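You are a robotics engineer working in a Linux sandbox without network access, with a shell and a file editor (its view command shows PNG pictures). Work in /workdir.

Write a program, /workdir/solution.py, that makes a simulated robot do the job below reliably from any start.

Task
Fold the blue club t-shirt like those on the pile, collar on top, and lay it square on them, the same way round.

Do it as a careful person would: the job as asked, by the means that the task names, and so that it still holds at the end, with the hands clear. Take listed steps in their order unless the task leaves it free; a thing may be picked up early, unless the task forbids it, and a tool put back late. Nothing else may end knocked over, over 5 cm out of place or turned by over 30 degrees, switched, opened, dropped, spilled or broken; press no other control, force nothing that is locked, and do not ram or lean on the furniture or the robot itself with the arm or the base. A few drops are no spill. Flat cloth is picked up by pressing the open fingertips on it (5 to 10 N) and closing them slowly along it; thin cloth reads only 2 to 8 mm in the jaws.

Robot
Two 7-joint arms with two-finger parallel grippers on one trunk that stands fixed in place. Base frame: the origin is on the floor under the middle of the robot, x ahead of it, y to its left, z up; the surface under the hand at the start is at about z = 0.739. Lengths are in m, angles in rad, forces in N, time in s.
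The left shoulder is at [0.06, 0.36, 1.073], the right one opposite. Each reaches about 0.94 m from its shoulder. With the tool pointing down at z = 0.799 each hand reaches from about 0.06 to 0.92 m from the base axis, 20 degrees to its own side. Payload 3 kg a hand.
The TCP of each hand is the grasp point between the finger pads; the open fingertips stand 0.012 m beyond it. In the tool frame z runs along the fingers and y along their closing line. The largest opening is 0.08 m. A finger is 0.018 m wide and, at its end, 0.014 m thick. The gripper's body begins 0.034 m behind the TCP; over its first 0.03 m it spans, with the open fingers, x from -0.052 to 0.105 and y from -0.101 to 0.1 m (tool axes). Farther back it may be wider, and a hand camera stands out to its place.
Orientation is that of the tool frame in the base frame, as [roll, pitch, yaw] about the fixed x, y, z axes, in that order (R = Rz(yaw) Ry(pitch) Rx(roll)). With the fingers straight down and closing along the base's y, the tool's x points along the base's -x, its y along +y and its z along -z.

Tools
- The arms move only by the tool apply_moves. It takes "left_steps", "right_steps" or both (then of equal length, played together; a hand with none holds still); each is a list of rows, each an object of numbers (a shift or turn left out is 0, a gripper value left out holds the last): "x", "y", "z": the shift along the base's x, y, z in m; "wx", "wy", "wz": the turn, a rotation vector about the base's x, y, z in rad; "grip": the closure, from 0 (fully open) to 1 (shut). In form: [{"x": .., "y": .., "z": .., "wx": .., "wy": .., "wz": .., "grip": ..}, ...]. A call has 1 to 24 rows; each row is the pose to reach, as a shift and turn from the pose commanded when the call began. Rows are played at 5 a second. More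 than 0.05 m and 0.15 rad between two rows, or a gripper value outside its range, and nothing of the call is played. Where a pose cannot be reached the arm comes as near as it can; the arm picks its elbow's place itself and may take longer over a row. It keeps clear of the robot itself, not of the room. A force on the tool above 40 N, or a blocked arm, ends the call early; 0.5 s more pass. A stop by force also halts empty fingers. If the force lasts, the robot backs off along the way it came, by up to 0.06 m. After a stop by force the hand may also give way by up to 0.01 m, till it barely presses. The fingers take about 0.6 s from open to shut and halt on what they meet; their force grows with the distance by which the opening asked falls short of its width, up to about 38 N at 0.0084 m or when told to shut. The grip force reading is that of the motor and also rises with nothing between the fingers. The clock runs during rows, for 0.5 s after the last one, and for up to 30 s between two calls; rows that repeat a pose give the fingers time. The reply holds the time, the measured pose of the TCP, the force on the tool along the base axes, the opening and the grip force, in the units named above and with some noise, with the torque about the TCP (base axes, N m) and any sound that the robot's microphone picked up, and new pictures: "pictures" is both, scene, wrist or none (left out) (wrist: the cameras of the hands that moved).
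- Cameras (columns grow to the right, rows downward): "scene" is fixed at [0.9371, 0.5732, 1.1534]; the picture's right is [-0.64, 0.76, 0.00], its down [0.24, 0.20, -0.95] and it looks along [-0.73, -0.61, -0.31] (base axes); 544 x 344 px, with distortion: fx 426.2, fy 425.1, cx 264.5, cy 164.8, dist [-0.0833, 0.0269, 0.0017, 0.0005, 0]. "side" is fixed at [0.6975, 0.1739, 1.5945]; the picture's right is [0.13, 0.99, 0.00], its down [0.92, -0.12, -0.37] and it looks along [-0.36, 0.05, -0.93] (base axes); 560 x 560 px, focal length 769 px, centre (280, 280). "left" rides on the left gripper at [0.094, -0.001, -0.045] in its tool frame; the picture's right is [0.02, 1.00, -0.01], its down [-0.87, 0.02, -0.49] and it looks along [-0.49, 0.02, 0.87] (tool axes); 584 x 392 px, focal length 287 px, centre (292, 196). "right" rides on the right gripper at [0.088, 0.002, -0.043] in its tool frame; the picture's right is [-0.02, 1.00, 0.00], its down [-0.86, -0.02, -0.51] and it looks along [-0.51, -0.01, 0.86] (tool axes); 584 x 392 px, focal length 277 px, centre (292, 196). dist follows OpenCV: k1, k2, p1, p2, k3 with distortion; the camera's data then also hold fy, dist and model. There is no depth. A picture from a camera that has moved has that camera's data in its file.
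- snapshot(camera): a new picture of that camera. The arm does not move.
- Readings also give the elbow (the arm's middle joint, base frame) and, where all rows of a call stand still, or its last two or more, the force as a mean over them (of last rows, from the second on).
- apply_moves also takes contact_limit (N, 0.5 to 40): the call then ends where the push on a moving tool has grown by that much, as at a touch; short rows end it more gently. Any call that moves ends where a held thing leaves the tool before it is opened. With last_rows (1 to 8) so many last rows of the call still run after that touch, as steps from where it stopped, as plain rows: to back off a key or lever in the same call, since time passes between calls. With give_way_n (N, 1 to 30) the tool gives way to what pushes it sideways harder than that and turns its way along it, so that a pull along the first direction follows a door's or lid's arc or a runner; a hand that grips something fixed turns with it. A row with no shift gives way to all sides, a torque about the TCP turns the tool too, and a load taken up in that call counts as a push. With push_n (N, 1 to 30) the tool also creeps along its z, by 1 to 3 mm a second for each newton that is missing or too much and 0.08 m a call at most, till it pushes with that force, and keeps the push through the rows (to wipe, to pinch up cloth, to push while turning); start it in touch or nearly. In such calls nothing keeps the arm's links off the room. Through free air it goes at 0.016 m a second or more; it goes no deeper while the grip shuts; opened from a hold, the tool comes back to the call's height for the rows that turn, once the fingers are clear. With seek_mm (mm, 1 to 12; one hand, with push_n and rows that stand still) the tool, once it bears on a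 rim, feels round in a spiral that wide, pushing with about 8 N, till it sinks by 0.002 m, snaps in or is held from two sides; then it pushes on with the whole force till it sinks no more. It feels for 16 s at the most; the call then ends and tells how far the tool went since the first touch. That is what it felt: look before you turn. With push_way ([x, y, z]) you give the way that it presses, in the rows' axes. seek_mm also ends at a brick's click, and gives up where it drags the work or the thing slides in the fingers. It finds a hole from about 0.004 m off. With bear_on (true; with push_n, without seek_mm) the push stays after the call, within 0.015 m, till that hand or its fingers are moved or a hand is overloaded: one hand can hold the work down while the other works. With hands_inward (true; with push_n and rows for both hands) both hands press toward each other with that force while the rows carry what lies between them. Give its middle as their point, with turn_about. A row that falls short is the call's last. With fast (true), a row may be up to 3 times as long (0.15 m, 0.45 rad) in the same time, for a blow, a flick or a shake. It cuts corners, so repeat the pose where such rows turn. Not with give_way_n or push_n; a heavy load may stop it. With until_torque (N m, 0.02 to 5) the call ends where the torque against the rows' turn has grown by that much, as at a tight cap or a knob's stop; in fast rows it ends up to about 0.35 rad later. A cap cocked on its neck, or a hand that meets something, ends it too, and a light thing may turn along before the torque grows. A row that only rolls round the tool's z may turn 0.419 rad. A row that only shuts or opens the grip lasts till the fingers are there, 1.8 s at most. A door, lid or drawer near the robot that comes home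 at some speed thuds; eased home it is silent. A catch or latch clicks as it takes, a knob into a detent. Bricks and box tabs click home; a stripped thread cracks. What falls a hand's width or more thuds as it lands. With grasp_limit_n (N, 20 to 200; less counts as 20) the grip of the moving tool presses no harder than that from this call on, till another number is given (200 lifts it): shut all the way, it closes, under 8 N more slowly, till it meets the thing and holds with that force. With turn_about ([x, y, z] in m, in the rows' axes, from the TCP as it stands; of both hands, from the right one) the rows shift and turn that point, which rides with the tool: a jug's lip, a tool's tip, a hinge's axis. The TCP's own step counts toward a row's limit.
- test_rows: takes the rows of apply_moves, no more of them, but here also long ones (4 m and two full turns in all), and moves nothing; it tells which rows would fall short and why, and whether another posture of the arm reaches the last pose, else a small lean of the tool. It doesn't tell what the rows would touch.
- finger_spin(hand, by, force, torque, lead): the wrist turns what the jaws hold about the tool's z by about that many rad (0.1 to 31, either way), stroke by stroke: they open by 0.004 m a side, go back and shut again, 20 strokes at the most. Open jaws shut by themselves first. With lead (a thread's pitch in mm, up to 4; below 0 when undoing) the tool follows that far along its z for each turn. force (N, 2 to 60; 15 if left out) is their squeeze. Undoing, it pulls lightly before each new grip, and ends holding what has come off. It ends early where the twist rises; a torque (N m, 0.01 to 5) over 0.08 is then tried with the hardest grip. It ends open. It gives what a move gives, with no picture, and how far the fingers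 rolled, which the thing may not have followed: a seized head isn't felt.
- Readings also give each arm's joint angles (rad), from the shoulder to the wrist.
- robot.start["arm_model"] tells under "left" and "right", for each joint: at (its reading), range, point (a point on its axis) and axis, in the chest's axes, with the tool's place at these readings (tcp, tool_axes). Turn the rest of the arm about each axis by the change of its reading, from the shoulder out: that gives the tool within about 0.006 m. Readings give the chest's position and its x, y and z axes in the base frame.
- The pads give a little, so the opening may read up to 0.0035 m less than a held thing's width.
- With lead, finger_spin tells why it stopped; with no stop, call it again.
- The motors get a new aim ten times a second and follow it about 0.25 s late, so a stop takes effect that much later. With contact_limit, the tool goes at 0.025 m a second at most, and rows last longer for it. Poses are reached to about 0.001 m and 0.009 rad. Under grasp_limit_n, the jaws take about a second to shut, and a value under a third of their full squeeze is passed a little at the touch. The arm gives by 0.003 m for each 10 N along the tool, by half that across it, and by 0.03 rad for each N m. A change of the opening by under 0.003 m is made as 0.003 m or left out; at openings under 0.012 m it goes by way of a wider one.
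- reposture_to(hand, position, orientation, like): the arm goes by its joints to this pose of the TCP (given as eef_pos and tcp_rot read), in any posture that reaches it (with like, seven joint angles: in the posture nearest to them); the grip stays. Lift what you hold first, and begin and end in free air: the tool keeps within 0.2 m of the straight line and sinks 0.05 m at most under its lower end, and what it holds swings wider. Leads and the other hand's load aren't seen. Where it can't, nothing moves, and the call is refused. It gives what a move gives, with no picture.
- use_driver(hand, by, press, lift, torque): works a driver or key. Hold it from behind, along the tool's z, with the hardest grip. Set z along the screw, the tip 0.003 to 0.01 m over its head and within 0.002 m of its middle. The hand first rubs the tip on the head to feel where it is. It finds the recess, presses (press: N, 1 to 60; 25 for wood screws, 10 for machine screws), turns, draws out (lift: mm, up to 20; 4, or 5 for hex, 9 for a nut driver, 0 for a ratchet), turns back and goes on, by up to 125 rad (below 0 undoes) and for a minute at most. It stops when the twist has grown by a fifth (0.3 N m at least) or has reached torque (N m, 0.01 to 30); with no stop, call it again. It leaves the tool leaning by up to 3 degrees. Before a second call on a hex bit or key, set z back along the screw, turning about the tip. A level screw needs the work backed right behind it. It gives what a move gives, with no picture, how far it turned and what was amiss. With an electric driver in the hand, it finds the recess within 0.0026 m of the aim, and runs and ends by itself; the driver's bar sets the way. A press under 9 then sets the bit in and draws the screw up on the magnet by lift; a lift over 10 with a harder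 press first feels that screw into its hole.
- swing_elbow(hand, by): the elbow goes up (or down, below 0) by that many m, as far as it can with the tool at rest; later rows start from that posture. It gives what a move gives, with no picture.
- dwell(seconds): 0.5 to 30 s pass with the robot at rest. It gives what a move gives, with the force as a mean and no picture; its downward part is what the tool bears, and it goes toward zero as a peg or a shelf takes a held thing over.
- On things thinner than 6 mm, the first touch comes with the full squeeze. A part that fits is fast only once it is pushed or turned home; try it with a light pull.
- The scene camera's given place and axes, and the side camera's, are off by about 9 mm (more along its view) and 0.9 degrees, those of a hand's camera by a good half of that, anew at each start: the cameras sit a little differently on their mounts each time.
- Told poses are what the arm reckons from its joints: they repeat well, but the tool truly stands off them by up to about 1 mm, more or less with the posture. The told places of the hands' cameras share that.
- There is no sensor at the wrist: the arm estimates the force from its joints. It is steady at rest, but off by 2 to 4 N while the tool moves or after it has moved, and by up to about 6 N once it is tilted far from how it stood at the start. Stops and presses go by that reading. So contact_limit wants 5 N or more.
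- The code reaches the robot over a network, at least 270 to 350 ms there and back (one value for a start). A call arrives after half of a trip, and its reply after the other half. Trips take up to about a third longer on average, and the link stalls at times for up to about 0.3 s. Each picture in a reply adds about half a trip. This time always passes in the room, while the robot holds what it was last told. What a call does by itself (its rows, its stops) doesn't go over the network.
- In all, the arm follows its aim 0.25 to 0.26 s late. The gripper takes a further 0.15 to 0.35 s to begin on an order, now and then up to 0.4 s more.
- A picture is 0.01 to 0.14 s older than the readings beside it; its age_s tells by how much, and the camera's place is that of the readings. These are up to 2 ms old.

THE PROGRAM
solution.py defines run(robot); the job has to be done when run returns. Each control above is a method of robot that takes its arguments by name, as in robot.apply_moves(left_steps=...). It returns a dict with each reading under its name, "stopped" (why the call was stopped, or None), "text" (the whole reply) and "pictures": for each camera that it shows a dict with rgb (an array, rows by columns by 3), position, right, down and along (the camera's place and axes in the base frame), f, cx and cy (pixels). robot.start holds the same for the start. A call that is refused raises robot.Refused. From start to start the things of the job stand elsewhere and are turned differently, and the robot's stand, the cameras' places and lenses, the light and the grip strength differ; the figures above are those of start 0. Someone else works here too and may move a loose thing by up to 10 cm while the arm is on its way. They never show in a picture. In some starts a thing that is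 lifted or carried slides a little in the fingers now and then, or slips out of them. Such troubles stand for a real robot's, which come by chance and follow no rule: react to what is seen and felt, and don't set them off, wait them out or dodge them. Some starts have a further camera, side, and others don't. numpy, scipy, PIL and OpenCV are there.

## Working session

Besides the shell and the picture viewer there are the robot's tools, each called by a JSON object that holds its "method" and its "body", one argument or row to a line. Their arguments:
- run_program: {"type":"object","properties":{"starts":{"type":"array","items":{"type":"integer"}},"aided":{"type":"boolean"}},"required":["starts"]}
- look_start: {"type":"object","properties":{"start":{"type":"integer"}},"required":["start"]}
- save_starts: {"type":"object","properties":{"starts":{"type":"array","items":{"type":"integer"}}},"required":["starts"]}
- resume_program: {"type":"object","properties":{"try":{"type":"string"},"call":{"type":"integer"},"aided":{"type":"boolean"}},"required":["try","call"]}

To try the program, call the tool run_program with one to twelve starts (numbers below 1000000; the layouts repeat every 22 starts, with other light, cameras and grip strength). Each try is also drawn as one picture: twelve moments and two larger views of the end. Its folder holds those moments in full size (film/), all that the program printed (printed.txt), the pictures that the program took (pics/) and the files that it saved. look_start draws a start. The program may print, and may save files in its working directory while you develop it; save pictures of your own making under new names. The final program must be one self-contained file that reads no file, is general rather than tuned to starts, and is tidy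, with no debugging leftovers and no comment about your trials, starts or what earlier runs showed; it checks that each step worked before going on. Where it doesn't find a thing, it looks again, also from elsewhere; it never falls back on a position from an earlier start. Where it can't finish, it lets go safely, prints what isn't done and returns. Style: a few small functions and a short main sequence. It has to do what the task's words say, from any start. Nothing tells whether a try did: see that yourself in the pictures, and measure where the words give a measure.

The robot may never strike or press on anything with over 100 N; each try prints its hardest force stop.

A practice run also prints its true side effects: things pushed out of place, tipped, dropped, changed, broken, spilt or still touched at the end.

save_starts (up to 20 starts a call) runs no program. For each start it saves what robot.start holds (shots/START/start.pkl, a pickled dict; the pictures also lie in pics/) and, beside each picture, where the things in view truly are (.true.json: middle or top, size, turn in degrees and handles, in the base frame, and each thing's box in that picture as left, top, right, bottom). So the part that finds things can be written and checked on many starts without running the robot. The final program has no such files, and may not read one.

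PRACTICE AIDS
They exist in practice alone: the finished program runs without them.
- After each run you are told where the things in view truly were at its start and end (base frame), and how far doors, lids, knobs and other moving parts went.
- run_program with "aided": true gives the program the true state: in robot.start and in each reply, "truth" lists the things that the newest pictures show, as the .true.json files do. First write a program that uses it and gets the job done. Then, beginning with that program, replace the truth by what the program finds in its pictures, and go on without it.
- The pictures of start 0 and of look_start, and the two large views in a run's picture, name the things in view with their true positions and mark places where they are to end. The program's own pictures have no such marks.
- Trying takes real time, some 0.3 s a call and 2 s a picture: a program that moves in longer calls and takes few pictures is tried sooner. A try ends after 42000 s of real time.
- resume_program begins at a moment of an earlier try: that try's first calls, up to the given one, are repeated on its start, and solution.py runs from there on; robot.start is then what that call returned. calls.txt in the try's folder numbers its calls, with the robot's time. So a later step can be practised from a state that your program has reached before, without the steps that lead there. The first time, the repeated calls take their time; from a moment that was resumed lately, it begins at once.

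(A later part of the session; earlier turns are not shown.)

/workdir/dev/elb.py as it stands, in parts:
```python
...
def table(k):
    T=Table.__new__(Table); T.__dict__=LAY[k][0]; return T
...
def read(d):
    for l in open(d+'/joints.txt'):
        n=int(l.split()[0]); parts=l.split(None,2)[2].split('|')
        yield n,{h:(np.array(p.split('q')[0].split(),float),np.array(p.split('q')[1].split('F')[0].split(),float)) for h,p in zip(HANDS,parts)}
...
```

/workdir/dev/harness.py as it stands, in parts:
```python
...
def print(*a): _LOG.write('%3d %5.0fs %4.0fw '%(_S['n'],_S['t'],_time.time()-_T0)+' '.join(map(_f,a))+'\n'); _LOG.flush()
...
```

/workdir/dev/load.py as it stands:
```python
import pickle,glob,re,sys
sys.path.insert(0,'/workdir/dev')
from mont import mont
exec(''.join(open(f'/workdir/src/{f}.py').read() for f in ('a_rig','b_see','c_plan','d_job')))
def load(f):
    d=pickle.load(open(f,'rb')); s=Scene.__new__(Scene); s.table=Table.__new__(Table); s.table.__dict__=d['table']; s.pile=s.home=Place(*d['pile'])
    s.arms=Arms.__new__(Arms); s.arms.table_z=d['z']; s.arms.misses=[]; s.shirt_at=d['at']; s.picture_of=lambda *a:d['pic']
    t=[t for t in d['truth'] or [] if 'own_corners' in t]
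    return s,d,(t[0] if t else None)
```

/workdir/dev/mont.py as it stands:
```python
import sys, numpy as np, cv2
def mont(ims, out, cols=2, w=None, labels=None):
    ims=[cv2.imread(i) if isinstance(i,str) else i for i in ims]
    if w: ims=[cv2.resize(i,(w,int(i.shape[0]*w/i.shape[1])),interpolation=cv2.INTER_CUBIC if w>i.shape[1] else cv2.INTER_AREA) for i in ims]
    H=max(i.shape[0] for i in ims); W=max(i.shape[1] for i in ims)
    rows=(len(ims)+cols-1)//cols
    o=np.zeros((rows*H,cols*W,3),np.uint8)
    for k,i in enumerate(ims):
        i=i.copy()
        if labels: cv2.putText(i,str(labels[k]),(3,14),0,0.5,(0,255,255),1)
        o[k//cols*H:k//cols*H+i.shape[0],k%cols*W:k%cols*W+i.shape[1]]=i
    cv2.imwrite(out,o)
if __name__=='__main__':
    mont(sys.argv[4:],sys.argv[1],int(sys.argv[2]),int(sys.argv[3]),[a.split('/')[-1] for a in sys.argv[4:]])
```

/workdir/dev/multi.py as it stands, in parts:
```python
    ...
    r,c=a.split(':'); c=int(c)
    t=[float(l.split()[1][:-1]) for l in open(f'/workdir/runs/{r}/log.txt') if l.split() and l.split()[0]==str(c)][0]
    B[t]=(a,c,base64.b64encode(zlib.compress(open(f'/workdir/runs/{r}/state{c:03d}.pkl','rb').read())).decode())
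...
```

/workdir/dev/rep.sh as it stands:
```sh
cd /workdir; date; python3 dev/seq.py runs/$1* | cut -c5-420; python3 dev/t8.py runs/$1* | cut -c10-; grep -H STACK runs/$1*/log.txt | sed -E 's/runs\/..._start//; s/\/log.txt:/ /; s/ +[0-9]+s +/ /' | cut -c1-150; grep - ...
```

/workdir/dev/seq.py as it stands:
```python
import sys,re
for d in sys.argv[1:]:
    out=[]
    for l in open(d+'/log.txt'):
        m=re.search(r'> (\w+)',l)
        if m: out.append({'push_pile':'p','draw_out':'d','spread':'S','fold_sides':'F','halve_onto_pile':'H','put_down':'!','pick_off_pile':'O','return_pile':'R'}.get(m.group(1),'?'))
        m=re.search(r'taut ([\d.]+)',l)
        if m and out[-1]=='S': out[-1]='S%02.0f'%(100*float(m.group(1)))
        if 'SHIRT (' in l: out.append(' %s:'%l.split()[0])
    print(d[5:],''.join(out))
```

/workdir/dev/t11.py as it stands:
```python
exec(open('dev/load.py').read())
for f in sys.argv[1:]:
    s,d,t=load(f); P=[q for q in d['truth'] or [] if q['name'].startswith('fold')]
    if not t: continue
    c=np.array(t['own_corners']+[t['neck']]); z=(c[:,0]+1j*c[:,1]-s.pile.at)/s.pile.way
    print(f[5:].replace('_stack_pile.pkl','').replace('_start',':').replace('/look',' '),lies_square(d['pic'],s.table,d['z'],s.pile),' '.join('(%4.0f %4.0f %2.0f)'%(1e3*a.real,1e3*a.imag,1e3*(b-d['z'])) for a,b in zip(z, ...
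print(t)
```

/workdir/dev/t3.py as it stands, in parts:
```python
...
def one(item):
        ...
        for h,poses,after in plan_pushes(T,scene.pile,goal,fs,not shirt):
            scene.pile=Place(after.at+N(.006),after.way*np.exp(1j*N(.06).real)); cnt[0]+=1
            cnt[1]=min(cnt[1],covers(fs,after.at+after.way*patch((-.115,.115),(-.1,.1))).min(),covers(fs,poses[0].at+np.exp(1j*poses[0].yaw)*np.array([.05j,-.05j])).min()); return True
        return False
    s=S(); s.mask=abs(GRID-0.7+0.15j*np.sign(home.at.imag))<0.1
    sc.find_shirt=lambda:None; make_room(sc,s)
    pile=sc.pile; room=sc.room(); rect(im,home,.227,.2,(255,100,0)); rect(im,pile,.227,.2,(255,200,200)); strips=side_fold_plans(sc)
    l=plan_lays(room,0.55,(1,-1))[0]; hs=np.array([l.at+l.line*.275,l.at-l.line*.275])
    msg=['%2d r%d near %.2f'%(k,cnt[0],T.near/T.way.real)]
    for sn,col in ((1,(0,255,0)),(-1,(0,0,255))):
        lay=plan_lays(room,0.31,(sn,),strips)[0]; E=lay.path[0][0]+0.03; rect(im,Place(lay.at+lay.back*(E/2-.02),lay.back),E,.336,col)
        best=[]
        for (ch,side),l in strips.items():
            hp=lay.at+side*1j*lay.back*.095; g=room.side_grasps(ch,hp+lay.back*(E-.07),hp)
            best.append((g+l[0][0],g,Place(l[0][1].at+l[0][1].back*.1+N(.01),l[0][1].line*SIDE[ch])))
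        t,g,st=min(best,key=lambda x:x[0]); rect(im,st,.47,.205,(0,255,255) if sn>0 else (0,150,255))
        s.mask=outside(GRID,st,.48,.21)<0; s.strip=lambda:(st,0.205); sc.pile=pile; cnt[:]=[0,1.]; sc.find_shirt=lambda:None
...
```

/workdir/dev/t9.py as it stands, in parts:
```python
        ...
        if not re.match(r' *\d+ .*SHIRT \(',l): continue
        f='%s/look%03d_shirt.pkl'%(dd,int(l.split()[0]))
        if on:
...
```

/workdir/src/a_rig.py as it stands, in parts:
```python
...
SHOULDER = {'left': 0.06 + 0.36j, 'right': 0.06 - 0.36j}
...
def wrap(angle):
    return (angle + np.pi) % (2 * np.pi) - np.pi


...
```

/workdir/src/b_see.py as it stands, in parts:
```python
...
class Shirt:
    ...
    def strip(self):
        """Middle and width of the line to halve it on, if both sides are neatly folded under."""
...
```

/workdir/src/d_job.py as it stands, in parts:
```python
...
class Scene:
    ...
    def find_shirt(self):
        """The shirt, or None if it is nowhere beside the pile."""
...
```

{"method": "run_program", "body": {
  "starts": [50,55,41,27,23,25,26,29,30,34,36,38],
  "aided": true
}}

```text
start 50: the program ran to its end; ended at 1282 s after 480 calls; force stops 0; side effects: club pile was pushed out of place; picture: runs/044_start50/film.png
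truly, at the start (base frame, m): blue club t-shirt middle [0.717, -0.054, 0.767], its own corners (two of the hem, then the upper outer ends) [[0.651, -0.007, 0.739], [0.696, -0.077, 0.742], [0.675, -0.129, 0.739], [0.697, 0.049, 0.739]], the middle of its top edge [0.801, -0.112, 0.747], 18% lying open; folded club t-shirt middle [0.68, -0.378, 0.769], turned -79.0 degrees; folded club t-shirt middle [0.692, -0.383, 0.748], turned -82.0 degrees
truly, at the end (base frame, m): blue club t-shirt middle [0.75, 0.04, 0.755], its own corners (two of the hem, then the upper outer ends) [[0.835, -0.067, 0.74], [0.792, -0.17, 0.74], [0.859, 0.024, 0.747], [0.697, 0.086, 0.738]], the middle of its top edge [0.685, 0.178, 0.744], 40% lying open; folded club t-shirt middle [0.654, -0.208, 0.769], turned -79.0 degrees; folded club t-shirt middle [0.668, -0.207, 0.748], turned -79.0 degrees

start 55: the program ran to its end; ended at 1253 s after 460 calls; force stops 0; side effects: none; picture: runs/044_start55/film.png
truly, at the start (base frame, m): blue club t-shirt middle [0.797, -0.056, 0.775], its own corners (two of the hem, then the upper outer ends) [[0.733, -0.006, 0.747], [0.775, -0.078, 0.75], [0.752, -0.13, 0.746], [0.781, 0.048, 0.746]], the middle of its top edge [0.878, -0.118, 0.754], 18% lying open; folded club t-shirt middle [0.616, -0.332, 0.776], turned -80.0 degrees; folded club t-shirt middle [0.629, -0.336, 0.755], turned -82.0 degrees
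truly, at the end (base frame, m): blue club t-shirt middle [0.621, -0.344, 0.798], its own corners (two of the hem, then the upper outer ends) [[0.711, -0.266, 0.794], [0.687, -0.442, 0.757], [0.716, -0.336, 0.791], [0.678, -0.371, 0.811]], the middle of its top edge [0.743, -0.345, 0.781], 30% lying open; folded club t-shirt middle [0.621, -0.332, 0.776], turned -91.0 degrees; folded club t-shirt middle [0.64, -0.328, 0.755], turned -90.0 degrees

start 41: the program ran to its end; ended at 1361 s after 488 calls; force stops 0; side effects: club pile was pushed out of place; picture: runs/044_start41/film.png
truly, at the start (base frame, m): blue club t-shirt middle [0.81, -0.019, 0.779], its own corners (two of the hem, then the upper outer ends) [[0.757, 0.042, 0.751], [0.785, -0.036, 0.754], [0.752, -0.083, 0.751], [0.814, 0.086, 0.751]], the middle of its top edge [0.878, -0.095, 0.759], 18% lying open; folded club t-shirt middle [0.735, -0.458, 0.781], turned -100.0 degrees; folded club t-shirt middle [0.745, -0.465, 0.76], turned -103.0 degrees
truly, at the end (base frame, m): blue club t-shirt middle [0.672, -0.108, 0.758], its own corners (two of the hem, then the upper outer ends) [[0.5, -0.062, 0.755], [0.61, -0.314, 0.758], [0.847, -0.187, 0.769], [0.652, 0.093, 0.763]], the middle of its top edge [0.785, -0.046, 0.751], 57% lying open; folded club t-shirt middle [0.666, -0.495, 0.781], turned -87.0 degrees; folded club t-shirt middle [0.683, -0.489, 0.76], turned -87.0 degrees

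start 27: the program ran to its end; ended at 627 s after 233 calls; force stops 0; side effects: none; picture: runs/044_start27/film.png
truly, at the start (base frame, m): blue club t-shirt middle [0.471, -0.027, 0.763], its own corners (two of the hem, then the upper outer ends) [[0.399, 0.009, 0.734], [0.455, -0.053, 0.737], [0.443, -0.108, 0.734], [0.435, 0.072, 0.734]], the middle of its top edge [0.563, -0.07, 0.742], 18% lying open; folded club t-shirt middle [0.446, -0.348, 0.764], turned -86.0 degrees; folded club t-shirt middle [0.459, -0.352, 0.743], turned -88.0 degrees
truly, at the end (base frame, m): blue club t-shirt middle [0.432, -0.336, 0.791], its own corners (two of the hem, then the upper outer ends) [[0.518, -0.335, 0.78], [0.507, -0.35, 0.778], [0.502, -0.289, 0.8], [0.47, -0.342, 0.791]], the middle of its top edge [0.57, -0.326, 0.771], 28% lying open; folded club t-shirt middle [0.435, -0.344, 0.764], turned -90.0 degrees; folded club t-shirt middle [0.44, -0.344, 0.743], turned -90.0 degrees

start 23: the program ran to its end; ended at 1338 s after 486 calls; force stops 0; side effects: club pile was pushed out of place; picture: runs/044_start23/film.png
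truly, at the start (base frame, m): blue club t-shirt middle [0.729, 0.006, 0.778], its own corners (two of the hem, then the upper outer ends) [[0.67, 0.061, 0.75], [0.705, -0.014, 0.753], [0.677, -0.063, 0.75], [0.722, 0.111, 0.75]], the middle of its top edge [0.804, -0.062, 0.758], 18% lying open; folded club t-shirt middle [0.645, -0.421, 0.78], turned -86.0 degrees; folded club t-shirt middle [0.658, -0.422, 0.759], turned -88.0 degrees
truly, at the end (base frame, m): blue club t-shirt middle [0.738, 0.05, 0.766], its own corners (two of the hem, then the upper outer ends) [[0.865, -0.086, 0.75], [0.798, -0.167, 0.75], [0.85, 0.054, 0.75], [0.699, 0.132, 0.756]], the middle of its top edge [0.678, 0.212, 0.75], 33% lying open; folded club t-shirt middle [0.65, -0.49, 0.78], turned -93.0 degrees

start 25: the program ran to its end; ended at 1210 s after 451 calls; force stops 0; side effects: club pile was pushed out of place; picture: runs/044_start25/film.png
truly, at the start (base frame, m): blue club t-shirt middle [0.656, -0.022, 0.778], its own corners (two of the hem, then the upper outer ends) [[0.59, 0.024, 0.75], [0.635, -0.045, 0.753], [0.614, -0.098, 0.749], [0.635, 0.081, 0.749]], the middle of its top edge [0.74, -0.08, 0.757], 18% lying open; folded club t-shirt middle [0.563, -0.418, 0.779], turned -85.0 degrees; folded club t-shirt middle [0.577, -0.421, 0.758], turned -88.0 degrees
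truly, at the end (base frame, m): blue club t-shirt middle [0.832, -0.13, 0.766], its own corners (two of the hem, then the upper outer ends) [[0.91, -0.306, 0.766], [0.879, -0.326, 0.75], [0.829, -0.248, 0.803], [0.9, -0.075, 0.749]], the middle of its top edge [0.872, -0.01, 0.77], 30% lying open; folded club t-shirt middle [0.614, -0.176, 0.779], turned -108.0 degrees; folded club t-shirt middle [0.622, -0.185, 0.758], turned -111.0 degrees

start 26: the program ran to its end; ended at 1250 s after 480 calls; force stops 0; side effects: club pile was pushed out of place; picture: runs/044_start26/film.png
truly, at the start (base frame, m): blue club t-shirt middle [0.557, 0.055, 0.762], its own corners (two of the hem, then the upper outer ends) [[0.478, 0.07, 0.734], [0.548, 0.026, 0.737], [0.551, -0.031, 0.733], [0.495, 0.14, 0.733]], the middle of its top edge [0.657, 0.038, 0.741], 18% lying open; folded club t-shirt middle [0.412, -0.363, 0.763], turned -88.0 degrees; folded club t-shirt middle [0.426, -0.364, 0.743], turned -91.0 degrees
truly, at the end (base frame, m): blue club t-shirt middle [0.585, -0.034, 0.741], its own corners (two of the hem, then the upper outer ends) [[0.342, -0.1, 0.734], [0.473, -0.225, 0.734], [0.683, -0.067, 0.733], [0.68, 0.098, 0.777]], the middle of its top edge [0.693, 0.071, 0.734], 71% lying open; folded club t-shirt middle [0.316, -0.526, 0.763], turned -134.0 degrees; folded club t-shirt middle [0.327, -0.531, 0.743], turned -134.0 degrees

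start 29: the program ran to its end; ended at 1410 s after 506 calls; force stops 0; side effects: none; picture: runs/044_start29/film.png
truly, at the start (base frame, m): blue club t-shirt middle [0.726, 0.027, 0.773], its own corners (two of the hem, then the upper outer ends) [[0.806, 0.031, 0.744], [0.728, 0.058, 0.748], [0.712, 0.113, 0.744], [0.805, -0.042, 0.744]], the middle of its top edge [0.624, 0.022, 0.752], 18% lying open; folded club t-shirt middle [0.731, 0.36, 0.774], turned 107.0 degrees; folded club t-shirt middle [0.717, 0.358, 0.753], turned 104.0 degrees
truly, at the end (base frame, m): blue club t-shirt middle [0.745, 0.371, 0.797], its own corners (two of the hem, then the upper outer ends) [[0.674, 0.278, 0.791], [0.633, 0.401, 0.79], [0.663, 0.334, 0.792], [0.701, 0.354, 0.799]], the middle of its top edge [0.625, 0.346, 0.785], 28% lying open; folded club t-shirt middle [0.743, 0.366, 0.774], turned 103.0 degrees; folded club t-shirt middle [0.736, 0.364, 0.753], turned 101.0 degrees

start 30: the program ran to its end; ended at 676 s after 252 calls; force stops 0; side effects: none; picture: runs/044_start30/film.png
truly, at the start (base frame, m): blue club t-shirt middle [0.552, 0.139, 0.766], its own corners (two of the hem, then the upper outer ends) [[0.473, 0.156, 0.738], [0.542, 0.11, 0.741], [0.544, 0.053, 0.737], [0.492, 0.226, 0.737]], the middle of its top edge [0.652, 0.119, 0.745], 18% lying open; folded club t-shirt middle [0.587, -0.272, 0.767], turned -105.0 degrees; folded club t-shirt middle [0.593, -0.277, 0.746], turned -108.0 degrees
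truly, at the end (base frame, m): blue club t-shirt middle [0.577, -0.262, 0.791], its own corners (two of the hem, then the upper outer ends) [[0.708, -0.223, 0.795], [0.63, -0.388, 0.783], [0.624, -0.258, 0.785], [0.61, -0.314, 0.79]], the middle of its top edge [0.684, -0.312, 0.779], 28% lying open; folded club t-shirt middle [0.581, -0.267, 0.767], turned -112.0 degrees; folded club t-shirt middle [0.592, -0.271, 0.746], turned -113.0 degrees

start 34: the program ran to its end; ended at 1354 s after 533 calls; force stops 3, the hardest at 65 N; side effects: club pile was pushed out of place; picture: runs/044_start34/film.png
truly, at the start (base frame, m): blue club t-shirt middle [0.795, 0.069, 0.77], its own corners (two of the hem, then the upper outer ends) [[0.735, 0.122, 0.742], [0.772, 0.048, 0.745], [0.746, -0.002, 0.741], [0.786, 0.174, 0.741]], the middle of its top edge [0.873, 0.003, 0.749], 18% lying open; folded club t-shirt middle [0.834, -0.391, 0.771], turned -67.0 degrees; folded club t-shirt middle [0.847, -0.394, 0.75], turned -70.0 degrees
truly, at the end (base frame, m): blue club t-shirt middle [0.62, -0.111, 0.777], its own corners (two of the hem, then the upper outer ends) [[0.619, -0.223, 0.792], [0.521, -0.348, 0.784], [0.594, -0.236, 0.812], [0.716, -0.009, 0.756]], the middle of its top edge [0.64, -0.023, 0.769], 35% lying open; folded club t-shirt middle [0.586, -0.23, 0.771], turned -54.0 degrees; folded club t-shirt middle [0.594, -0.228, 0.75], turned -53.0 degrees

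start 36: the program ran to its end; ended at 761 s after 273 calls; force stops 0; side effects: none; picture: runs/044_start36/film.png
truly, at the start (base frame, m): blue club t-shirt middle [0.551, 0.092, 0.769], its own corners (two of the hem, then the upper outer ends) [[0.473, 0.112, 0.74], [0.54, 0.063, 0.743], [0.539, 0.006, 0.74], [0.496, 0.181, 0.74]], the middle of its top edge [0.65, 0.067, 0.748], 18% lying open; folded club t-shirt middle [0.623, -0.19, 0.77], turned -42.0 degrees; folded club t-shirt middle [0.635, -0.188, 0.749], turned -45.0 degrees
truly, at the end (base frame, m): blue club t-shirt middle [0.599, -0.202, 0.797], its own corners (two of the hem, then the upper outer ends) [[0.645, -0.154, 0.787], [0.66, -0.152, 0.787], [0.613, -0.136, 0.805], [0.649, -0.159, 0.799]], the middle of its top edge [0.694, -0.102, 0.777], 29% lying open; folded club t-shirt middle [0.613, -0.209, 0.77], turned -42.0 degrees; folded club t-shirt middle [0.621, -0.2, 0.749], turned -42.0 degrees

start 38: the program ran to its end; ended at 1318 s after 493 calls; force stops 1, the hardest at 40 N; side effects: club pile was pushed out of place; picture: runs/044_start38/film.png
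truly, at the start (base frame, m): blue club t-shirt middle [0.516, 0.14, 0.768], its own corners (two of the hem, then the upper outer ends) [[0.44, 0.167, 0.739], [0.503, 0.112, 0.742], [0.497, 0.056, 0.739], [0.468, 0.233, 0.739]], the middle of its top edge [0.613, 0.108, 0.747], 18% lying open; folded club t-shirt middle [0.564, -0.224, 0.769], turned -83.0 degrees; folded club t-shirt middle [0.577, -0.228, 0.748], turned -85.0 degrees
truly, at the end (base frame, m): blue club t-shirt middle [0.702, -0.007, 0.743], its own corners (two of the hem, then the upper outer ends) [[0.494, -0.162, 0.74], [0.477, 0.155, 0.739], [0.813, 0.248, 0.747], [0.822, -0.261, 0.746]], the middle of its top edge [0.694, -0.01, 0.746], 68% lying open; folded club t-shirt middle [0.54, -0.43, 0.769], turned -112.0 degrees; folded club t-shirt middle [0.554, -0.432, 0.748], turned -112.0 degrees
```

```bash
cd /workdir; sh dev/rep.sh 044; python3 dev/t11.py runs/044*/look*stack*.pkl | head -n -1
```

```text
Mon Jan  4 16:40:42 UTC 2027
start23  27:d 43:d 59:SS50 80:S47 101:S31 120:F 139:Hp 154:Od 203:p 218:d 234:d 250:d 266:S55 288:S31 307:S31 327:S31 347:S31 365:S31 385:F 408:Hp 423:Od 472:p
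start25  28:d 44:d 60:S!d 83:d 99:d 115:S55 138:S32 157:S35 180:S31 200:F 219:S51 243:S33 263:d 279:d 295:d 311:S55 332:S51 352:S31 372:F 392:Hp 407:Od
start26  28:d 45:d 61:d 77:d 93:S55 117:S51 139:S31 159:S31 179:F 200:Hpppp 248:S45 276:S37 297:S45 322:S31 342:F 363:S48 386:S31 406:S31 425:S31 445:S31 464:S31
start27  28:p 43:d 60:d 76:S55 99:S50 120:S31 141:F 163:Hpp 189:Rpp
start29  28:p 42:d 58:d 74:S55 96:S45 116:S31 135:F 154:S50 175:S34 195:S31 214:F 233:Hp 248:Od 295:p 309:p 325:d 341:d 357:S55 382:S51 403:S31 423:F 442:Hpp 468:Rpp
start30  27:p 42:d 58:d 74:d 90:d 106:S51 127:S49 148:S31 166:S31 185:F 205:Hp 220:Rp
start34  28:d 44:d 60:S55 83:S49 104:S32 124:F 149:Hp! 161:Hpppp 209:Od 257:pd 273:p! 300:p! 310:p! 320:p! 330:pd 346:p! 358:p! 370:p! 382:p! 394:p! 406:p! 418:p!Rpppppppppppp
start36  28:p 43:p 57:pd 74:pd 90:pd 107:pS55 131:pS50 153:pS31 173:pS31 192:pF 213:Hp 228:Rpp
start38  27:p 42:d 58:d 74:S55 98:S!d 120:S55 144:S32 164:S31 183:F 203:Hp 218:Od 266:p 281:d 297:S55 323:d 339:S55 364:d 380:S55 405:d 421:S55 445:S55 470:S51
start41  27:d 43:d 59:S50 80:S31 99:S31 118:F 142:Hpp 168:Od 216:p 231:S31 251:S34 272:S31 291:S31 311:F 335:Hp 350:Od 398:p 413:d 429:S55 452:S30 473:S31
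start50  27:p 41:d 58:d 74:S49 95:d 111:S51 133:d 149:S50 171:d 187:S55 210:S33 235:d 251:S51 276:S48 297:S33 317:S28 336:S31 355:F 380:Hp 395:! 416:H 419:! 432:H 435:Od
start55  28:p 42:d 58:d 74:S55 98:S51 123:S31 142:S31 162:S31 181:F 207:Hp 222:Od 270:p 285:d 302:S55 325:S55 349:S31 367:S31 387:F 412:Hp 427:Rp
23    139 back  -40 -100   87 |  -86   92 |  -93   91 | hem  -44    1 ptp 0.193 len -0.378 0.114 fill 0.88 True
23    408 back  -40 -107   83 |  -85   91 |  -99   87 | hem  -46   -3 ptp 0.199 len -0.368 0.123 fill 0.88 True
25    219 back  -45 -109   74 |  -76   93 |  -97   95 | hem  -80   27 ptp 0.207 len -0.391 0.090 fill 0.83 False
25    392 back  -45  -97  101 |  -89   97 |  -95   82 | hem  -32  -15 ptp 0.200 len -0.366 0.115 fill 0.90 True
26    200 back -130 -101   92 |  -92   92 | -100   89 | hem  -94   48 ptp 0.197 len -0.342 0.120 fill 0.87 True
26    363 back  130  -92   97 |  -72  102 |  -84   87 | hem  -19   15 ptp 0.196 len -0.353 0.108 fill 0.85 False
27    163 back  130  -98   86 |  -86   95 |  -92   77 | hem  -33  -18 ptp 0.193 len -0.366 0.112 fill 0.87 True
29    154 back   45 -104   84 |  -66  102 |  -93   99 | hem  -48   34 ptp 0.209 len -0.381 0.107 fill 0.83 False
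29    233 back -130 -103   93 |  -98   97 |  -94   94 | hem  -57   40 ptp 0.200 len -0.383 0.107 fill 0.91 True
29    442 back -130 -100   95 |  -91  102 |  -99  106 | hem  -16   66 ptp 0.209 len -0.376 0.109 fill 0.91 True
30    205 back  -45  -97   93 |  -91  103 |  -93  100 | hem  -80   80 ptp 0.201 len -0.352 0.115 fill 0.91 True
34    149 back  -30 -111   74 | -100   86 | -112   80 | hem  -61   -6 ptp 0.198 len -0.375 0.107 fill 0.89 True
36    213 back  135  -90  109 |  -78  109 |  -82   89 | hem  -19  -11 ptp 0.200 len -0.342 0.099 fill 0.89 True
38    203 back  130  -94  105 |  -85  104 |  -94   87 | hem  -22  -20 ptp 0.202 len -0.366 0.105 fill 0.90 True
41    142 back  -30 -100   97 |  -93   99 | -100   89 | hem  -57   -2 ptp 0.200 len -0.367 0.106 fill 0.90 True
41    335 back  -30 -119   92 | -109   87 | -114   76 | hem  -79   -6 ptp 0.211 len -0.380 0.099 fill 0.88 True
50    380 back  -30 -102   93 |  -91   96 |  -90   70 | hem  -55  -28 ptp 0.200 len -0.351 0.120 fill 0.86 True
55    207 back  -30  -92  104 |  -86  104 |  -90   96 | hem  -59   52 ptp 0.197 len -0.372 0.110 fill 0.92 True
55    412 back  -30 -103   83 |  -92   92 | -100   90 | hem  -43    2 ptp 0.196 len -0.370 0.104 fill 0.92 True
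23 171 2597w STACK False -0.122 0.137 -0.121 0.122 W [0.192 0.218 0.238 0.227] fill 0.837 [P[(0.028,0.006) 11]] [0.076]
23 440 7479w STACK False -0.132 0.129 -0.122 0.114 W [0.185 0.209 0.232 0.229] fill 0.836 [P[(0.006,0.007) 15]] [0.075]
25 423 7781w STACK False -0.128 0.141 -0.117 0.102 W [0.204 0.211 0.215 0.218] fill 0.898 [P[(0.013,-0.002) 3]] [0.084]
27 205 2885w STACK True -0.121 0.139 -0.098 0.104 W [0.176 0.194 0.202 0.199] fill 0.901 [P[(0.014,0.005) 2]] [0.084]
27 232 3287w STACK False -0.119 0.142 -0.100 0.101 W [0.177 0.192 0.200 0.198] fill 0.917 [P[(0.016,0.003) 1]] [0.084]
29 264 4080w STACK False -0.127 0.131 -0.126 0.136 W [0.197 0.223 0.252 0.261] fill 0.830 [P[(0.024,0.002) 3]] [0.084]
29 484 7625w STACK True -0.127 0.127 -0.121 0.102 W [0.183 0.204 0.218 0.222] fill 0.876 [P[(0.025,-0.007) 2]] [0.078]
30 236 3808w STACK True -0.123 0.123 -0.101 0.113 W [0.192 0.201 0.212 0.210] fill 0.897 [P[(0.005,0.005) 6]] [0.081]
30 251 3924w STACK True -0.121 0.125 -0.106 0.107 W [0.192 0.200 0.206 0.211] fill 0.902 [P[(0.009,0.002) 4]] [0.081]
34 226 3093w STACK False -0.126 0.138 -0.139 0.119 W [0.197 0.231 0.256 0.232] fill 0.858 [P[(0.037,-0.001) 9]] [0.074]
36 244 3524w STACK True -0.126 0.134 -0.097 0.126 W [0.187 0.200 0.215 0.219] fill 0.877 [P[(0.012,-0.004) 5]] [0.083]
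36 272 3965w STACK True -0.118 0.137 -0.111 0.108 W [0.187 0.201 0.212 0.214] fill 0.880 [P[(0.015,-0.012) -3]] [0.082]
38 234 3447w STACK False -0.126 0.143 -0.099 0.121 W [0.184 0.206 0.218 0.216] fill 0.869 [P[(0.016,0.002) 4]] [0.085]
41 185 2683w STACK False -0.129 0.129 -0.139 0.124 W [0.203 0.226 0.256 0.229] fill 0.797 [P[(0.024,0.009) 7]] [0.084]
41 367 5351w STACK False -0.132 0.126 -0.137 0.110 W [0.196 0.218 0.245 0.217] fill 0.826 [P[(0.027,-0.019) 1]] [0.082]
50 452 7869w STACK False -0.143 0.125 -0.113 0.098 W [0.190 0.203 0.208 0.210] fill 0.859 [P[(-0.003,-0.015) 1]] [0.083]
55 239 3731w STACK False -0.121 0.129 -0.120 0.123 W [0.193 0.210 0.236 0.239] fill 0.857 [P[(0.026,0.004) 7]] [0.078]
55 444 7077w STACK True -0.130 0.126 -0.127 0.104 W [0.198 0.222 0.226 0.214] fill 0.875 [P[(0.028,-0.006) 2]] [0.077]
55 459 7186w STACK True -0.134 0.125 -0.120 0.107 W [0.202 0.222 0.224 0.215] fill 0.877 [P[(0.026,-0.001) 0]] [0.077]
25  71    stopped: stopped in row 1 (right hand): the held thing left the tool; the commanded pose is now the measured one
25  76 Trying again: stopped in row 1 (right hand): the held thing left the tool; the commanded pose is now the measured one
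34 154    stopped: stopped in row 7 (right hand): the force on the tool changed by as much as was asked; the commanded pose now li
34 154 Trying again: stopped in row 7 (right hand): the force on the tool changed by as much as was asked; the commanded pose now 
34 294 Trying again: the pile was not found
34 303    stopped: stopped in row 5 (right hand): the force on the tool passed its limit at 64 N (the readings are from after the 
34 303 Trying again: stopped in row 5 (right hand): the force on the tool passed its limit at 64 N (the readings are from after th
34 313    stopped: stopped in row 5 (right hand): the force on the tool passed its limit at 56 N (the readings are from after the 
34 313 Trying again: stopped in row 5 (right hand): the force on the tool passed its limit at 56 N (the readings are from after th
34 323    stopped: stopped in row 5 (right hand): the force on the tool passed its limit at 65 N (the readings are from after the 
34 323 Trying again: stopped in row 5 (right hand): the force on the tool passed its limit at 65 N (the readings are from after th
34 351    stopped: stopped in row 6 (right hand): the force on the tool changed by as much as was asked; the commanded pose now li
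34 351 Trying again: stopped in row 6 (right hand): the force on the tool changed by as much as was asked; the commanded pose now 
34 363    stopped: stopped in row 6 (right hand): the force on the tool changed by as much as was asked; the commanded pose now li
34 363 Trying again: stopped in row 6 (right hand): the force on the tool changed by as much as was asked; the commanded pose now 
34 375    stopped: stopped in row 6 (right hand): the force on the tool changed by as much as was asked; the commanded pose now li
34 375 Trying again: stopped in row 6 (right hand): the force on the tool changed by as much as was asked; the commanded pose now 
34 387    stopped: stopped in row 6 (right hand): the force on the tool changed by as much as was asked; the commanded pose now li
34 387 Trying again: stopped in row 6 (right hand): the force on the tool changed by as much as was asked; the commanded pose now 
34 399    stopped: stopped in row 6 (right hand): the force on the tool changed by as much as was asked; the commanded pose now li
044:23 170 False (  99  127 13) (  89  -87 46) (  57   11 45) (  52  -25 60) ( 128   18 33) 0 None 0.31
044:23 439 False (  99   59 46) (  90  -90 49) (  66  -14 47) (  34  -34 57) ( 111   23 43) 0 None 0.29
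044:25 422 False (  73   -2 44) (  85  -80 43) (  84   14 47) (  47  -30 59) ( 136  -13 44) 0 None 0.3
044:27 204 True (  85   11 46) (  75   -4 44) (  69   56 66) (  38    3 57) ( 138   20 39) 0 None 0.27
044:27 231 False (  89    6 46) (  78   -9 44) (  74   52 66) (  41    0 57) ( 141   14 37) 0 None 0.28
044:29 263 False (  62  103 45) (  64 -107 27) (  93  -14 48) (  85   11 45) ( 121   14 40) 0 None 0.31
044:29 483 True (  87   74 48) ( 101  -55 48) (  86   18 50) (  45    4 56) ( 120   -3 42) 0 None 0.28
044:30 235 True (  97   92 59) (  92  -91 47) (  34   27 49) (  44  -30 54) ( 111    1 44) 0 None 0.28
044:30 250 True ( 104   86 59) (  93  -96 47) (  39   22 49) (  47  -35 54) ( 115   -6 43) 0 None 0.28
044:34 225 False (  87   93 49) (  75 -115 16) ( 127  -27 16) (  50  -21 51) ( 127    1 40) 0 None 0.33
044:36 243 True (  61   12 48) (  72    2 48) (  52   48 67) (  59    5 61) ( 131   11 38) 0 None 0.29
044:36 271 True (  65   -1 48) (  75  -12 48) (  61   36 66) (  63   -7 60) ( 136  -10 38) 0 None 0.29
044:38 233 False (  45   -4 56) (  57  -13 51) (  55   33 62) (  69    3 42) ( 140   17 34) 0 None 0.29
044:41 184 False ( 100   82 47) (  49 -139  1) (  66   21 53) (  57  -21 63) ( 118    5 42) 0 None 0.31
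044:41 366 False (  78   64 51) (  50 -129  1) (  71  -11 51) (  50   12 61) ( 122  -21 39) 0 None 0.31
044:50 451 False (  46  -19 50) (  36  -31 58) (  48   12 64) (  23  -48 73) ( 124  -22 44) 0 None 0.28
044:55 238 False (  79   84 49) (  85 -118 37) (  65   21 46) (  86  -21 57) ( 121   15 39) 0 None 0.3
044:55 443 True (  87   69 49) (  67 -108 12) (  94   -2 47) (  56  -37 66) ( 120  -10 36) 0 None 0.3
044:55 458 True (  88   71 49) (  60 -105 12) (  91    0 46) (  52  -34 66) ( 118   -9 36) 0 None 0.3
```

```bash
cd /workdir; python3 dev/looks.py 6 260 0.17 $(for s in 23:170 23:439 25:422 27:204 29:263 29:483 30:235 34:225 36:243 38:233 41:184 41:366 50:451 55:238 55:443; do ls runs/044_start${s%:*}/look${s#*:}_stack*; done)
```

```text
(no output)
```

View /workdir/v/m.png

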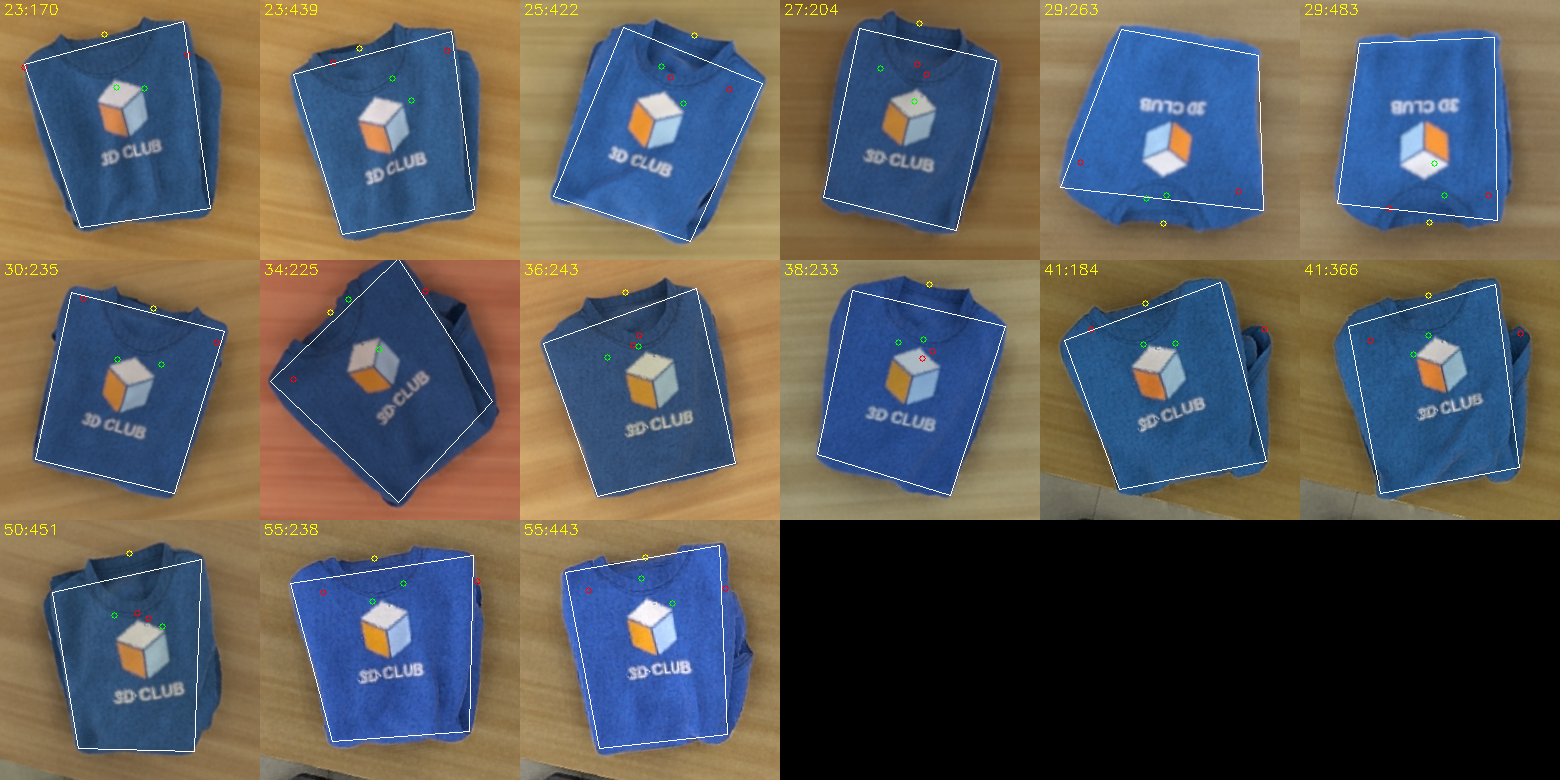

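```bash
cd /workdir; cat > dev/t12.py <<'E'
exec(open('dev/load.py').read())
for dd in sys.argv[1:]:
    L=open(dd+'/log.txt').read().split('\n'); on=False
    for l in L:
        if '> halve' in l: on=True
        if on and 'SHIRT (' in l: n=int(l.split()[0])
        if on and '  pinch {' in l: p=l
        if on and 'STACK' in l:
            on=False; v=[float(x) for x in re.findall(r'-?\d+\.\d+',p)]; a,b=complex(*v[:2]),complex(*v[5:7]); s,d,t=load('%s/look%03d_shirt.pkl'%(dd,n)); st,w=s.find_shirt().strip()
            ang=np.angle(st.way*np.sign(s.pile.way.real))
            print(dd[5:].replace('_start',':'),l.split()[0],l.split()[4][0],'near %.2f'%(s.table.near/s.table.way.real),'at %.2f %.2f way %4.0f'%(st.at.real,st.at.imag,np.degrees(np.angle(st.way))),'R %.2f %.2f'%(abs(a-SHOULDER['left']),abs(b-SHOULDER['right'])),'dyaw %5.2f %5.2f'%(wrap(v[3]-ang+np.pi/2),wrap(v[8]-ang-np.pi/2)),'pitch %5.2f %5.2f'%(v[4],v[9]),'span %.3f/%.3f'%(abs(a-b),w),'w',v[10],v[12],'F',v[11],v[13],'h',v[14],v[15])
E
python3 dev/t12.py runs/039* runs/04[014]*
```

```text
039:11 208 T near 0.52 at 0.70 0.13 way   59 R 0.61 0.82 dyaw -0.00 -1.30 pitch -0.33 -0.36 span 0.125/0.198 w 3.6 4.3 F 38.7 39.1 h 0.017 0.019
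039:19 316 T near 0.51 at 0.66 0.12 way   63 R 0.58 0.79 dyaw -0.00 -0.80 pitch -0.33 -0.33 span 0.129/0.199 w 3.5 4.8 F 34.5 21.2 h 0.017 0.018
039:22 210 T near 0.36 at 0.56 0.21 way   49 R 0.47 0.76 dyaw  0.00 -0.00 pitch -0.21 -0.21 span 0.127/0.201 w 7.7 6.1 F 4.7 22.6 h 0.018 0.018
039:24 252 F near 0.26 at 0.59 -0.00 way -150 R 0.58 0.63 dyaw  0.00 -0.00 pitch -0.21 -0.21 span 0.128/0.202 w 5.4 7.2 F 43.4 7.3 h 0.017 0.018
039:32 283 T near 0.29 at 0.58 0.17 way   44 R 0.50 0.74 dyaw -0.00  0.00 pitch -0.21 -0.21 span 0.123/0.186 w 7.1 6.8 F 4.6 17.6 h 0.018 0.018
039:35 200 T near 0.29 at 0.56 0.13 way   46 R 0.49 0.71 dyaw  0.00 -0.00 pitch -0.21 -0.21 span 0.123/0.193 w 7.2 7.9 F 12.2 5.6 h 0.017 0.016
039:37 219 F near 0.29 at 0.59 0.08 way   43 R 0.53 0.69 dyaw  0.00 -0.00 pitch -0.33 -0.33 span 0.139/0.206 w 8.2 8.2 F 5.9 4.5 h 0.018 0.018
039:40 249 T near 0.26 at 0.59 0.15 way   42 R 0.51 0.73 dyaw  0.00 -0.00 pitch -0.21 -0.21 span 0.129/0.203 w 4.3 7.3 F 21.9 21.9 h 0.017 0.018
039:43 313 F near 0.34 at 0.59 -0.19 way  130 R 0.77 0.49 dyaw -0.00  0.00 pitch -0.18 -0.21 span 0.136/0.210 w 5.8 3.7 F 27.6 34.8 h 0.017 0.018
040:22 220 T near 0.36 at 0.58 0.20 way   50 R 0.49 0.77 dyaw -0.00  0.00 pitch -0.21 -0.21 span 0.123/0.196 w 6.1 7.7 F 18.8 8.7 h 0.018 0.018
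041:37 221 T near 0.29 at 0.60 0.10 way   37 R 0.54 0.71 dyaw  0.00 -0.00 pitch -0.33 -0.33 span 0.129/0.187 w 5.8 3.7 F 18.1 22.9 h 0.019 0.015
044:23 171 F near 0.43 at 0.66 0.13 way   49 R 0.58 0.78 dyaw -0.00 -0.40 pitch -0.33 -0.33 span 0.128/0.178 w 7.0 4.6 F 4.4 22.8 h 0.018 0.019
044:23 440 F near 0.43 at 0.66 0.13 way   47 R 0.59 0.79 dyaw  0.00 -0.40 pitch -0.33 -0.33 span 0.128/0.179 w 6.6 5.3 F 19.8 17.0 h 0.018 0.019
044:25 423 F near 0.37 at 0.62 0.19 way   52 R 0.53 0.79 dyaw -0.00 -0.60 pitch -0.21 -0.24 span 0.123/0.186 w 3.7 7.4 F 39.1 7.9 h 0.016 0.019
044:27 205 T near 0.25 at 0.59 0.15 way   35 R 0.52 0.73 dyaw -0.00  0.00 pitch -0.21 -0.21 span 0.123/0.181 w 7.6 3.3 F 8.1 29.4 h 0.018 0.016
044:29 264 F near 0.14 at 0.59 -0.16 way  139 R 0.74 0.51 dyaw -0.00  0.00 pitch -0.21 -0.21 span 0.123/0.194 w 6.7 4.2 F 3.7 20.4 h 0.018 0.018
044:29 484 T near 0.14 at 0.58 -0.16 way  140 R 0.73 0.51 dyaw -0.00  0.00 pitch -0.21 -0.21 span 0.123/0.193 w 5.7 8.0 F 25.5 5.1 h 0.017 0.017
044:30 236 T near 0.28 at 0.57 0.16 way   41 R 0.49 0.72 dyaw -0.00 -0.00 pitch -0.21 -0.21 span 0.123/0.193 w 5.9 5.5 F 32.0 41.8 h 0.018 0.017
044:34 226 F near 0.50 at 0.68 0.12 way   60 R 0.60 0.80 dyaw -0.00 -0.90 pitch -0.33 -0.36 span 0.127/0.187 w 3.8 3.8 F 42.8 17.2 h 0.018 0.021
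044:36 244 T near 0.35 at 0.58 0.19 way   45 R 0.50 0.76 dyaw  0.00 -0.00 pitch -0.21 -0.21 span 0.122/0.187 w 7.7 3.4 F 20.9 28.3 h 0.019 0.015
044:38 234 F near 0.31 at 0.58 0.17 way   36 R 0.50 0.73 dyaw  0.00 -0.00 pitch -0.21 -0.21 span 0.123/0.189 w 7.3 3.6 F 13.9 21.2 h 0.019 0.016
044:41 185 F near 0.52 at 0.67 0.13 way   61 R 0.59 0.80 dyaw  0.00 -1.00 pitch -0.33 -0.33 span 0.125/0.192 w 3.5 6.9 F 25.4 4.2 h 0.017 0.018
044:41 367 F near 0.52 at 0.67 0.12 way   66 R 0.59 0.80 dyaw  0.00 -1.00 pitch -0.33 -0.36 span 0.126/0.195 w 5.5 3.9 F 15.2 25.5 h 0.018 0.018
044:50 452 F near 0.49 at 0.70 0.14 way   64 R 0.61 0.83 dyaw  0.00  0.60 pitch -0.33  0.36 span 0.113/0.189 w 7.0 6.4 F 5.3 10.0 h 0.002 0.005
044:55 239 F near 0.47 at 0.65 0.13 way   63 R 0.57 0.78 dyaw -0.00 -0.70 pitch -0.33 -0.33 span 0.128/0.190 w 7.4 5.9 F 4.0 3.9 h 0.018 0.018
044:55 444 T near 0.47 at 0.66 0.12 way   61 R 0.58 0.79 dyaw  0.00 -0.70 pitch -0.33 -0.36 span 0.128/0.184 w 6.4 4.2 F 11.6 24.2 h 0.019 0.017
```

```bash
cd /workdir; sed -n '/^149/,/^330/p' runs/044_start34/log.txt | grep -vE "  lay|  = " | sed -E 's/ +[0-9]+s +[0-9]+w//' | cut -c1-150 | head -44; python3 dev/looks.py 5 300 0.33 $(ls runs/044_start34/look{149,161,257,273,300}*shirt.pkl)
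```

```text
149 SHIRT (0.674,0.125) area 0.085 up True hem 24.743 long 0.494 open None strip [P[(0.676,0.120) 60] 0.186] 0.490
149 > halve_onto_pile
149 > push_pile
154    stopped: stopped in row 7 (right hand): the force on the tool changed by as much as was asked; the commanded pose now lies on the row's line, a
154 > put_down
154 Trying again: stopped in row 7 (right hand): the force on the tool changed by as much as was asked; the commanded pose now lies on the row's line,
161 SHIRT (0.674,0.124) area 0.085 up True hem 24.628 long 0.494 open None strip [P[(0.676,0.119) 60] 0.187] 0.490
161 > halve_onto_pile
161 > push_pile
173 PILE P[(0.740,-0.192) 33] true [P[(0.740,-0.190) 34] P[(0.751,-0.189) 32]] z 0.740
173 > push_pile
184 PILE P[(0.731,-0.184) 34] true [P[(0.732,-0.182) 35] P[(0.742,-0.181) 33]] z 0.740
184 > push_pile
195 PILE P[(0.712,-0.162) 35] true [P[(0.716,-0.167) 36] P[(0.726,-0.165) 34]] z 0.740
195 > push_pile
206 PILE P[(0.698,-0.151) 37] true [P[(0.702,-0.155) 39] P[(0.711,-0.153) 36]] z 0.740
209 SHIRT (0.675,0.133) area 0.081 up True hem 25.811 long 0.495 open None strip [P[(0.676,0.121) 60] 0.187] 0.480
211    short: test_rows left hand would fall short: row 2, 3 (row 2: the arm would meet the other arm; short by 0.009 m and 0.017 rad; another posture
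211    short: test_rows right hand would fall short: row 2 (row 2: the arm would meet the other arm; short by 0.012 m and 0.035 rad; another posture o
217   pinch {l:[(0.620,0.153) 0.025 -0.525 -0.330] r:[(0.726,0.083) 0.025 1.717 -0.360]} {l:[3.800 42.800] r:[3.800 17.200]} [0.018 0.021]
226 STACK False -0.126 0.138 -0.139 0.119 W [0.197 0.231 0.256 0.232] fill 0.858 [P[(0.037,-0.001) 9]] [0.074]
241 NO SHIRT
241 > pick_off_pile
247   pinch {r:[(0.713,-0.071) 0.077 1.202 0.000]} {l:[79.900 0.000] r:[3.200 35.700]} [0.061]
247 > draw_out
257 SHIRT (0.569,-0.107) area 0.027 up False hem 5.660 long 0.427 open None strip None 0.320
257 > push_pile
263   pinch {r:[(0.519,-0.281) 0.025 0.956 0.000]} {l:[79.900 0.100] r:[8.400 6.100]} [0.016]
263 > draw_out
273 SHIRT (0.633,0.011) area 0.015 up False hem 21.669 long 0.201 open None strip None 0.340
273 > push_pile
294 > put_down
294 Trying again: the pile was not found
300 SHIRT (0.532,-0.213) area 0.051 up True hem 5.788 long 0.416 open None strip None 0.330
300 > push_pile
303    stopped: stopped in row 5 (right hand): the force on the tool passed its limit at 64 N (the readings are from after the stop); the commanded po
303   pinch {r:[(0.572,-0.386) 0.025 0.735 0.000]} {l:[79.900 0.100] r:[49.700 0.100]} [0.041]
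303 > put_down
303 Trying again: stopped in row 5 (right hand): the force on the tool passed its limit at 64 N (the readings are from after the stop); the commanded 
310 SHIRT (0.535,-0.208) area 0.052 up False hem 9.471 long 0.405 open None strip None 0.330
310 > push_pile
313    stopped: stopped in row 5 (right hand): the force on the tool passed its limit at 56 N (the readings are from after the stop); the commanded po
313   pinch {r:[(0.580,-0.372) 0.025 0.763 0.000]} {l:[79.900 0.100] r:[49.700 0.100]} [0.042]
313 > put_down
```

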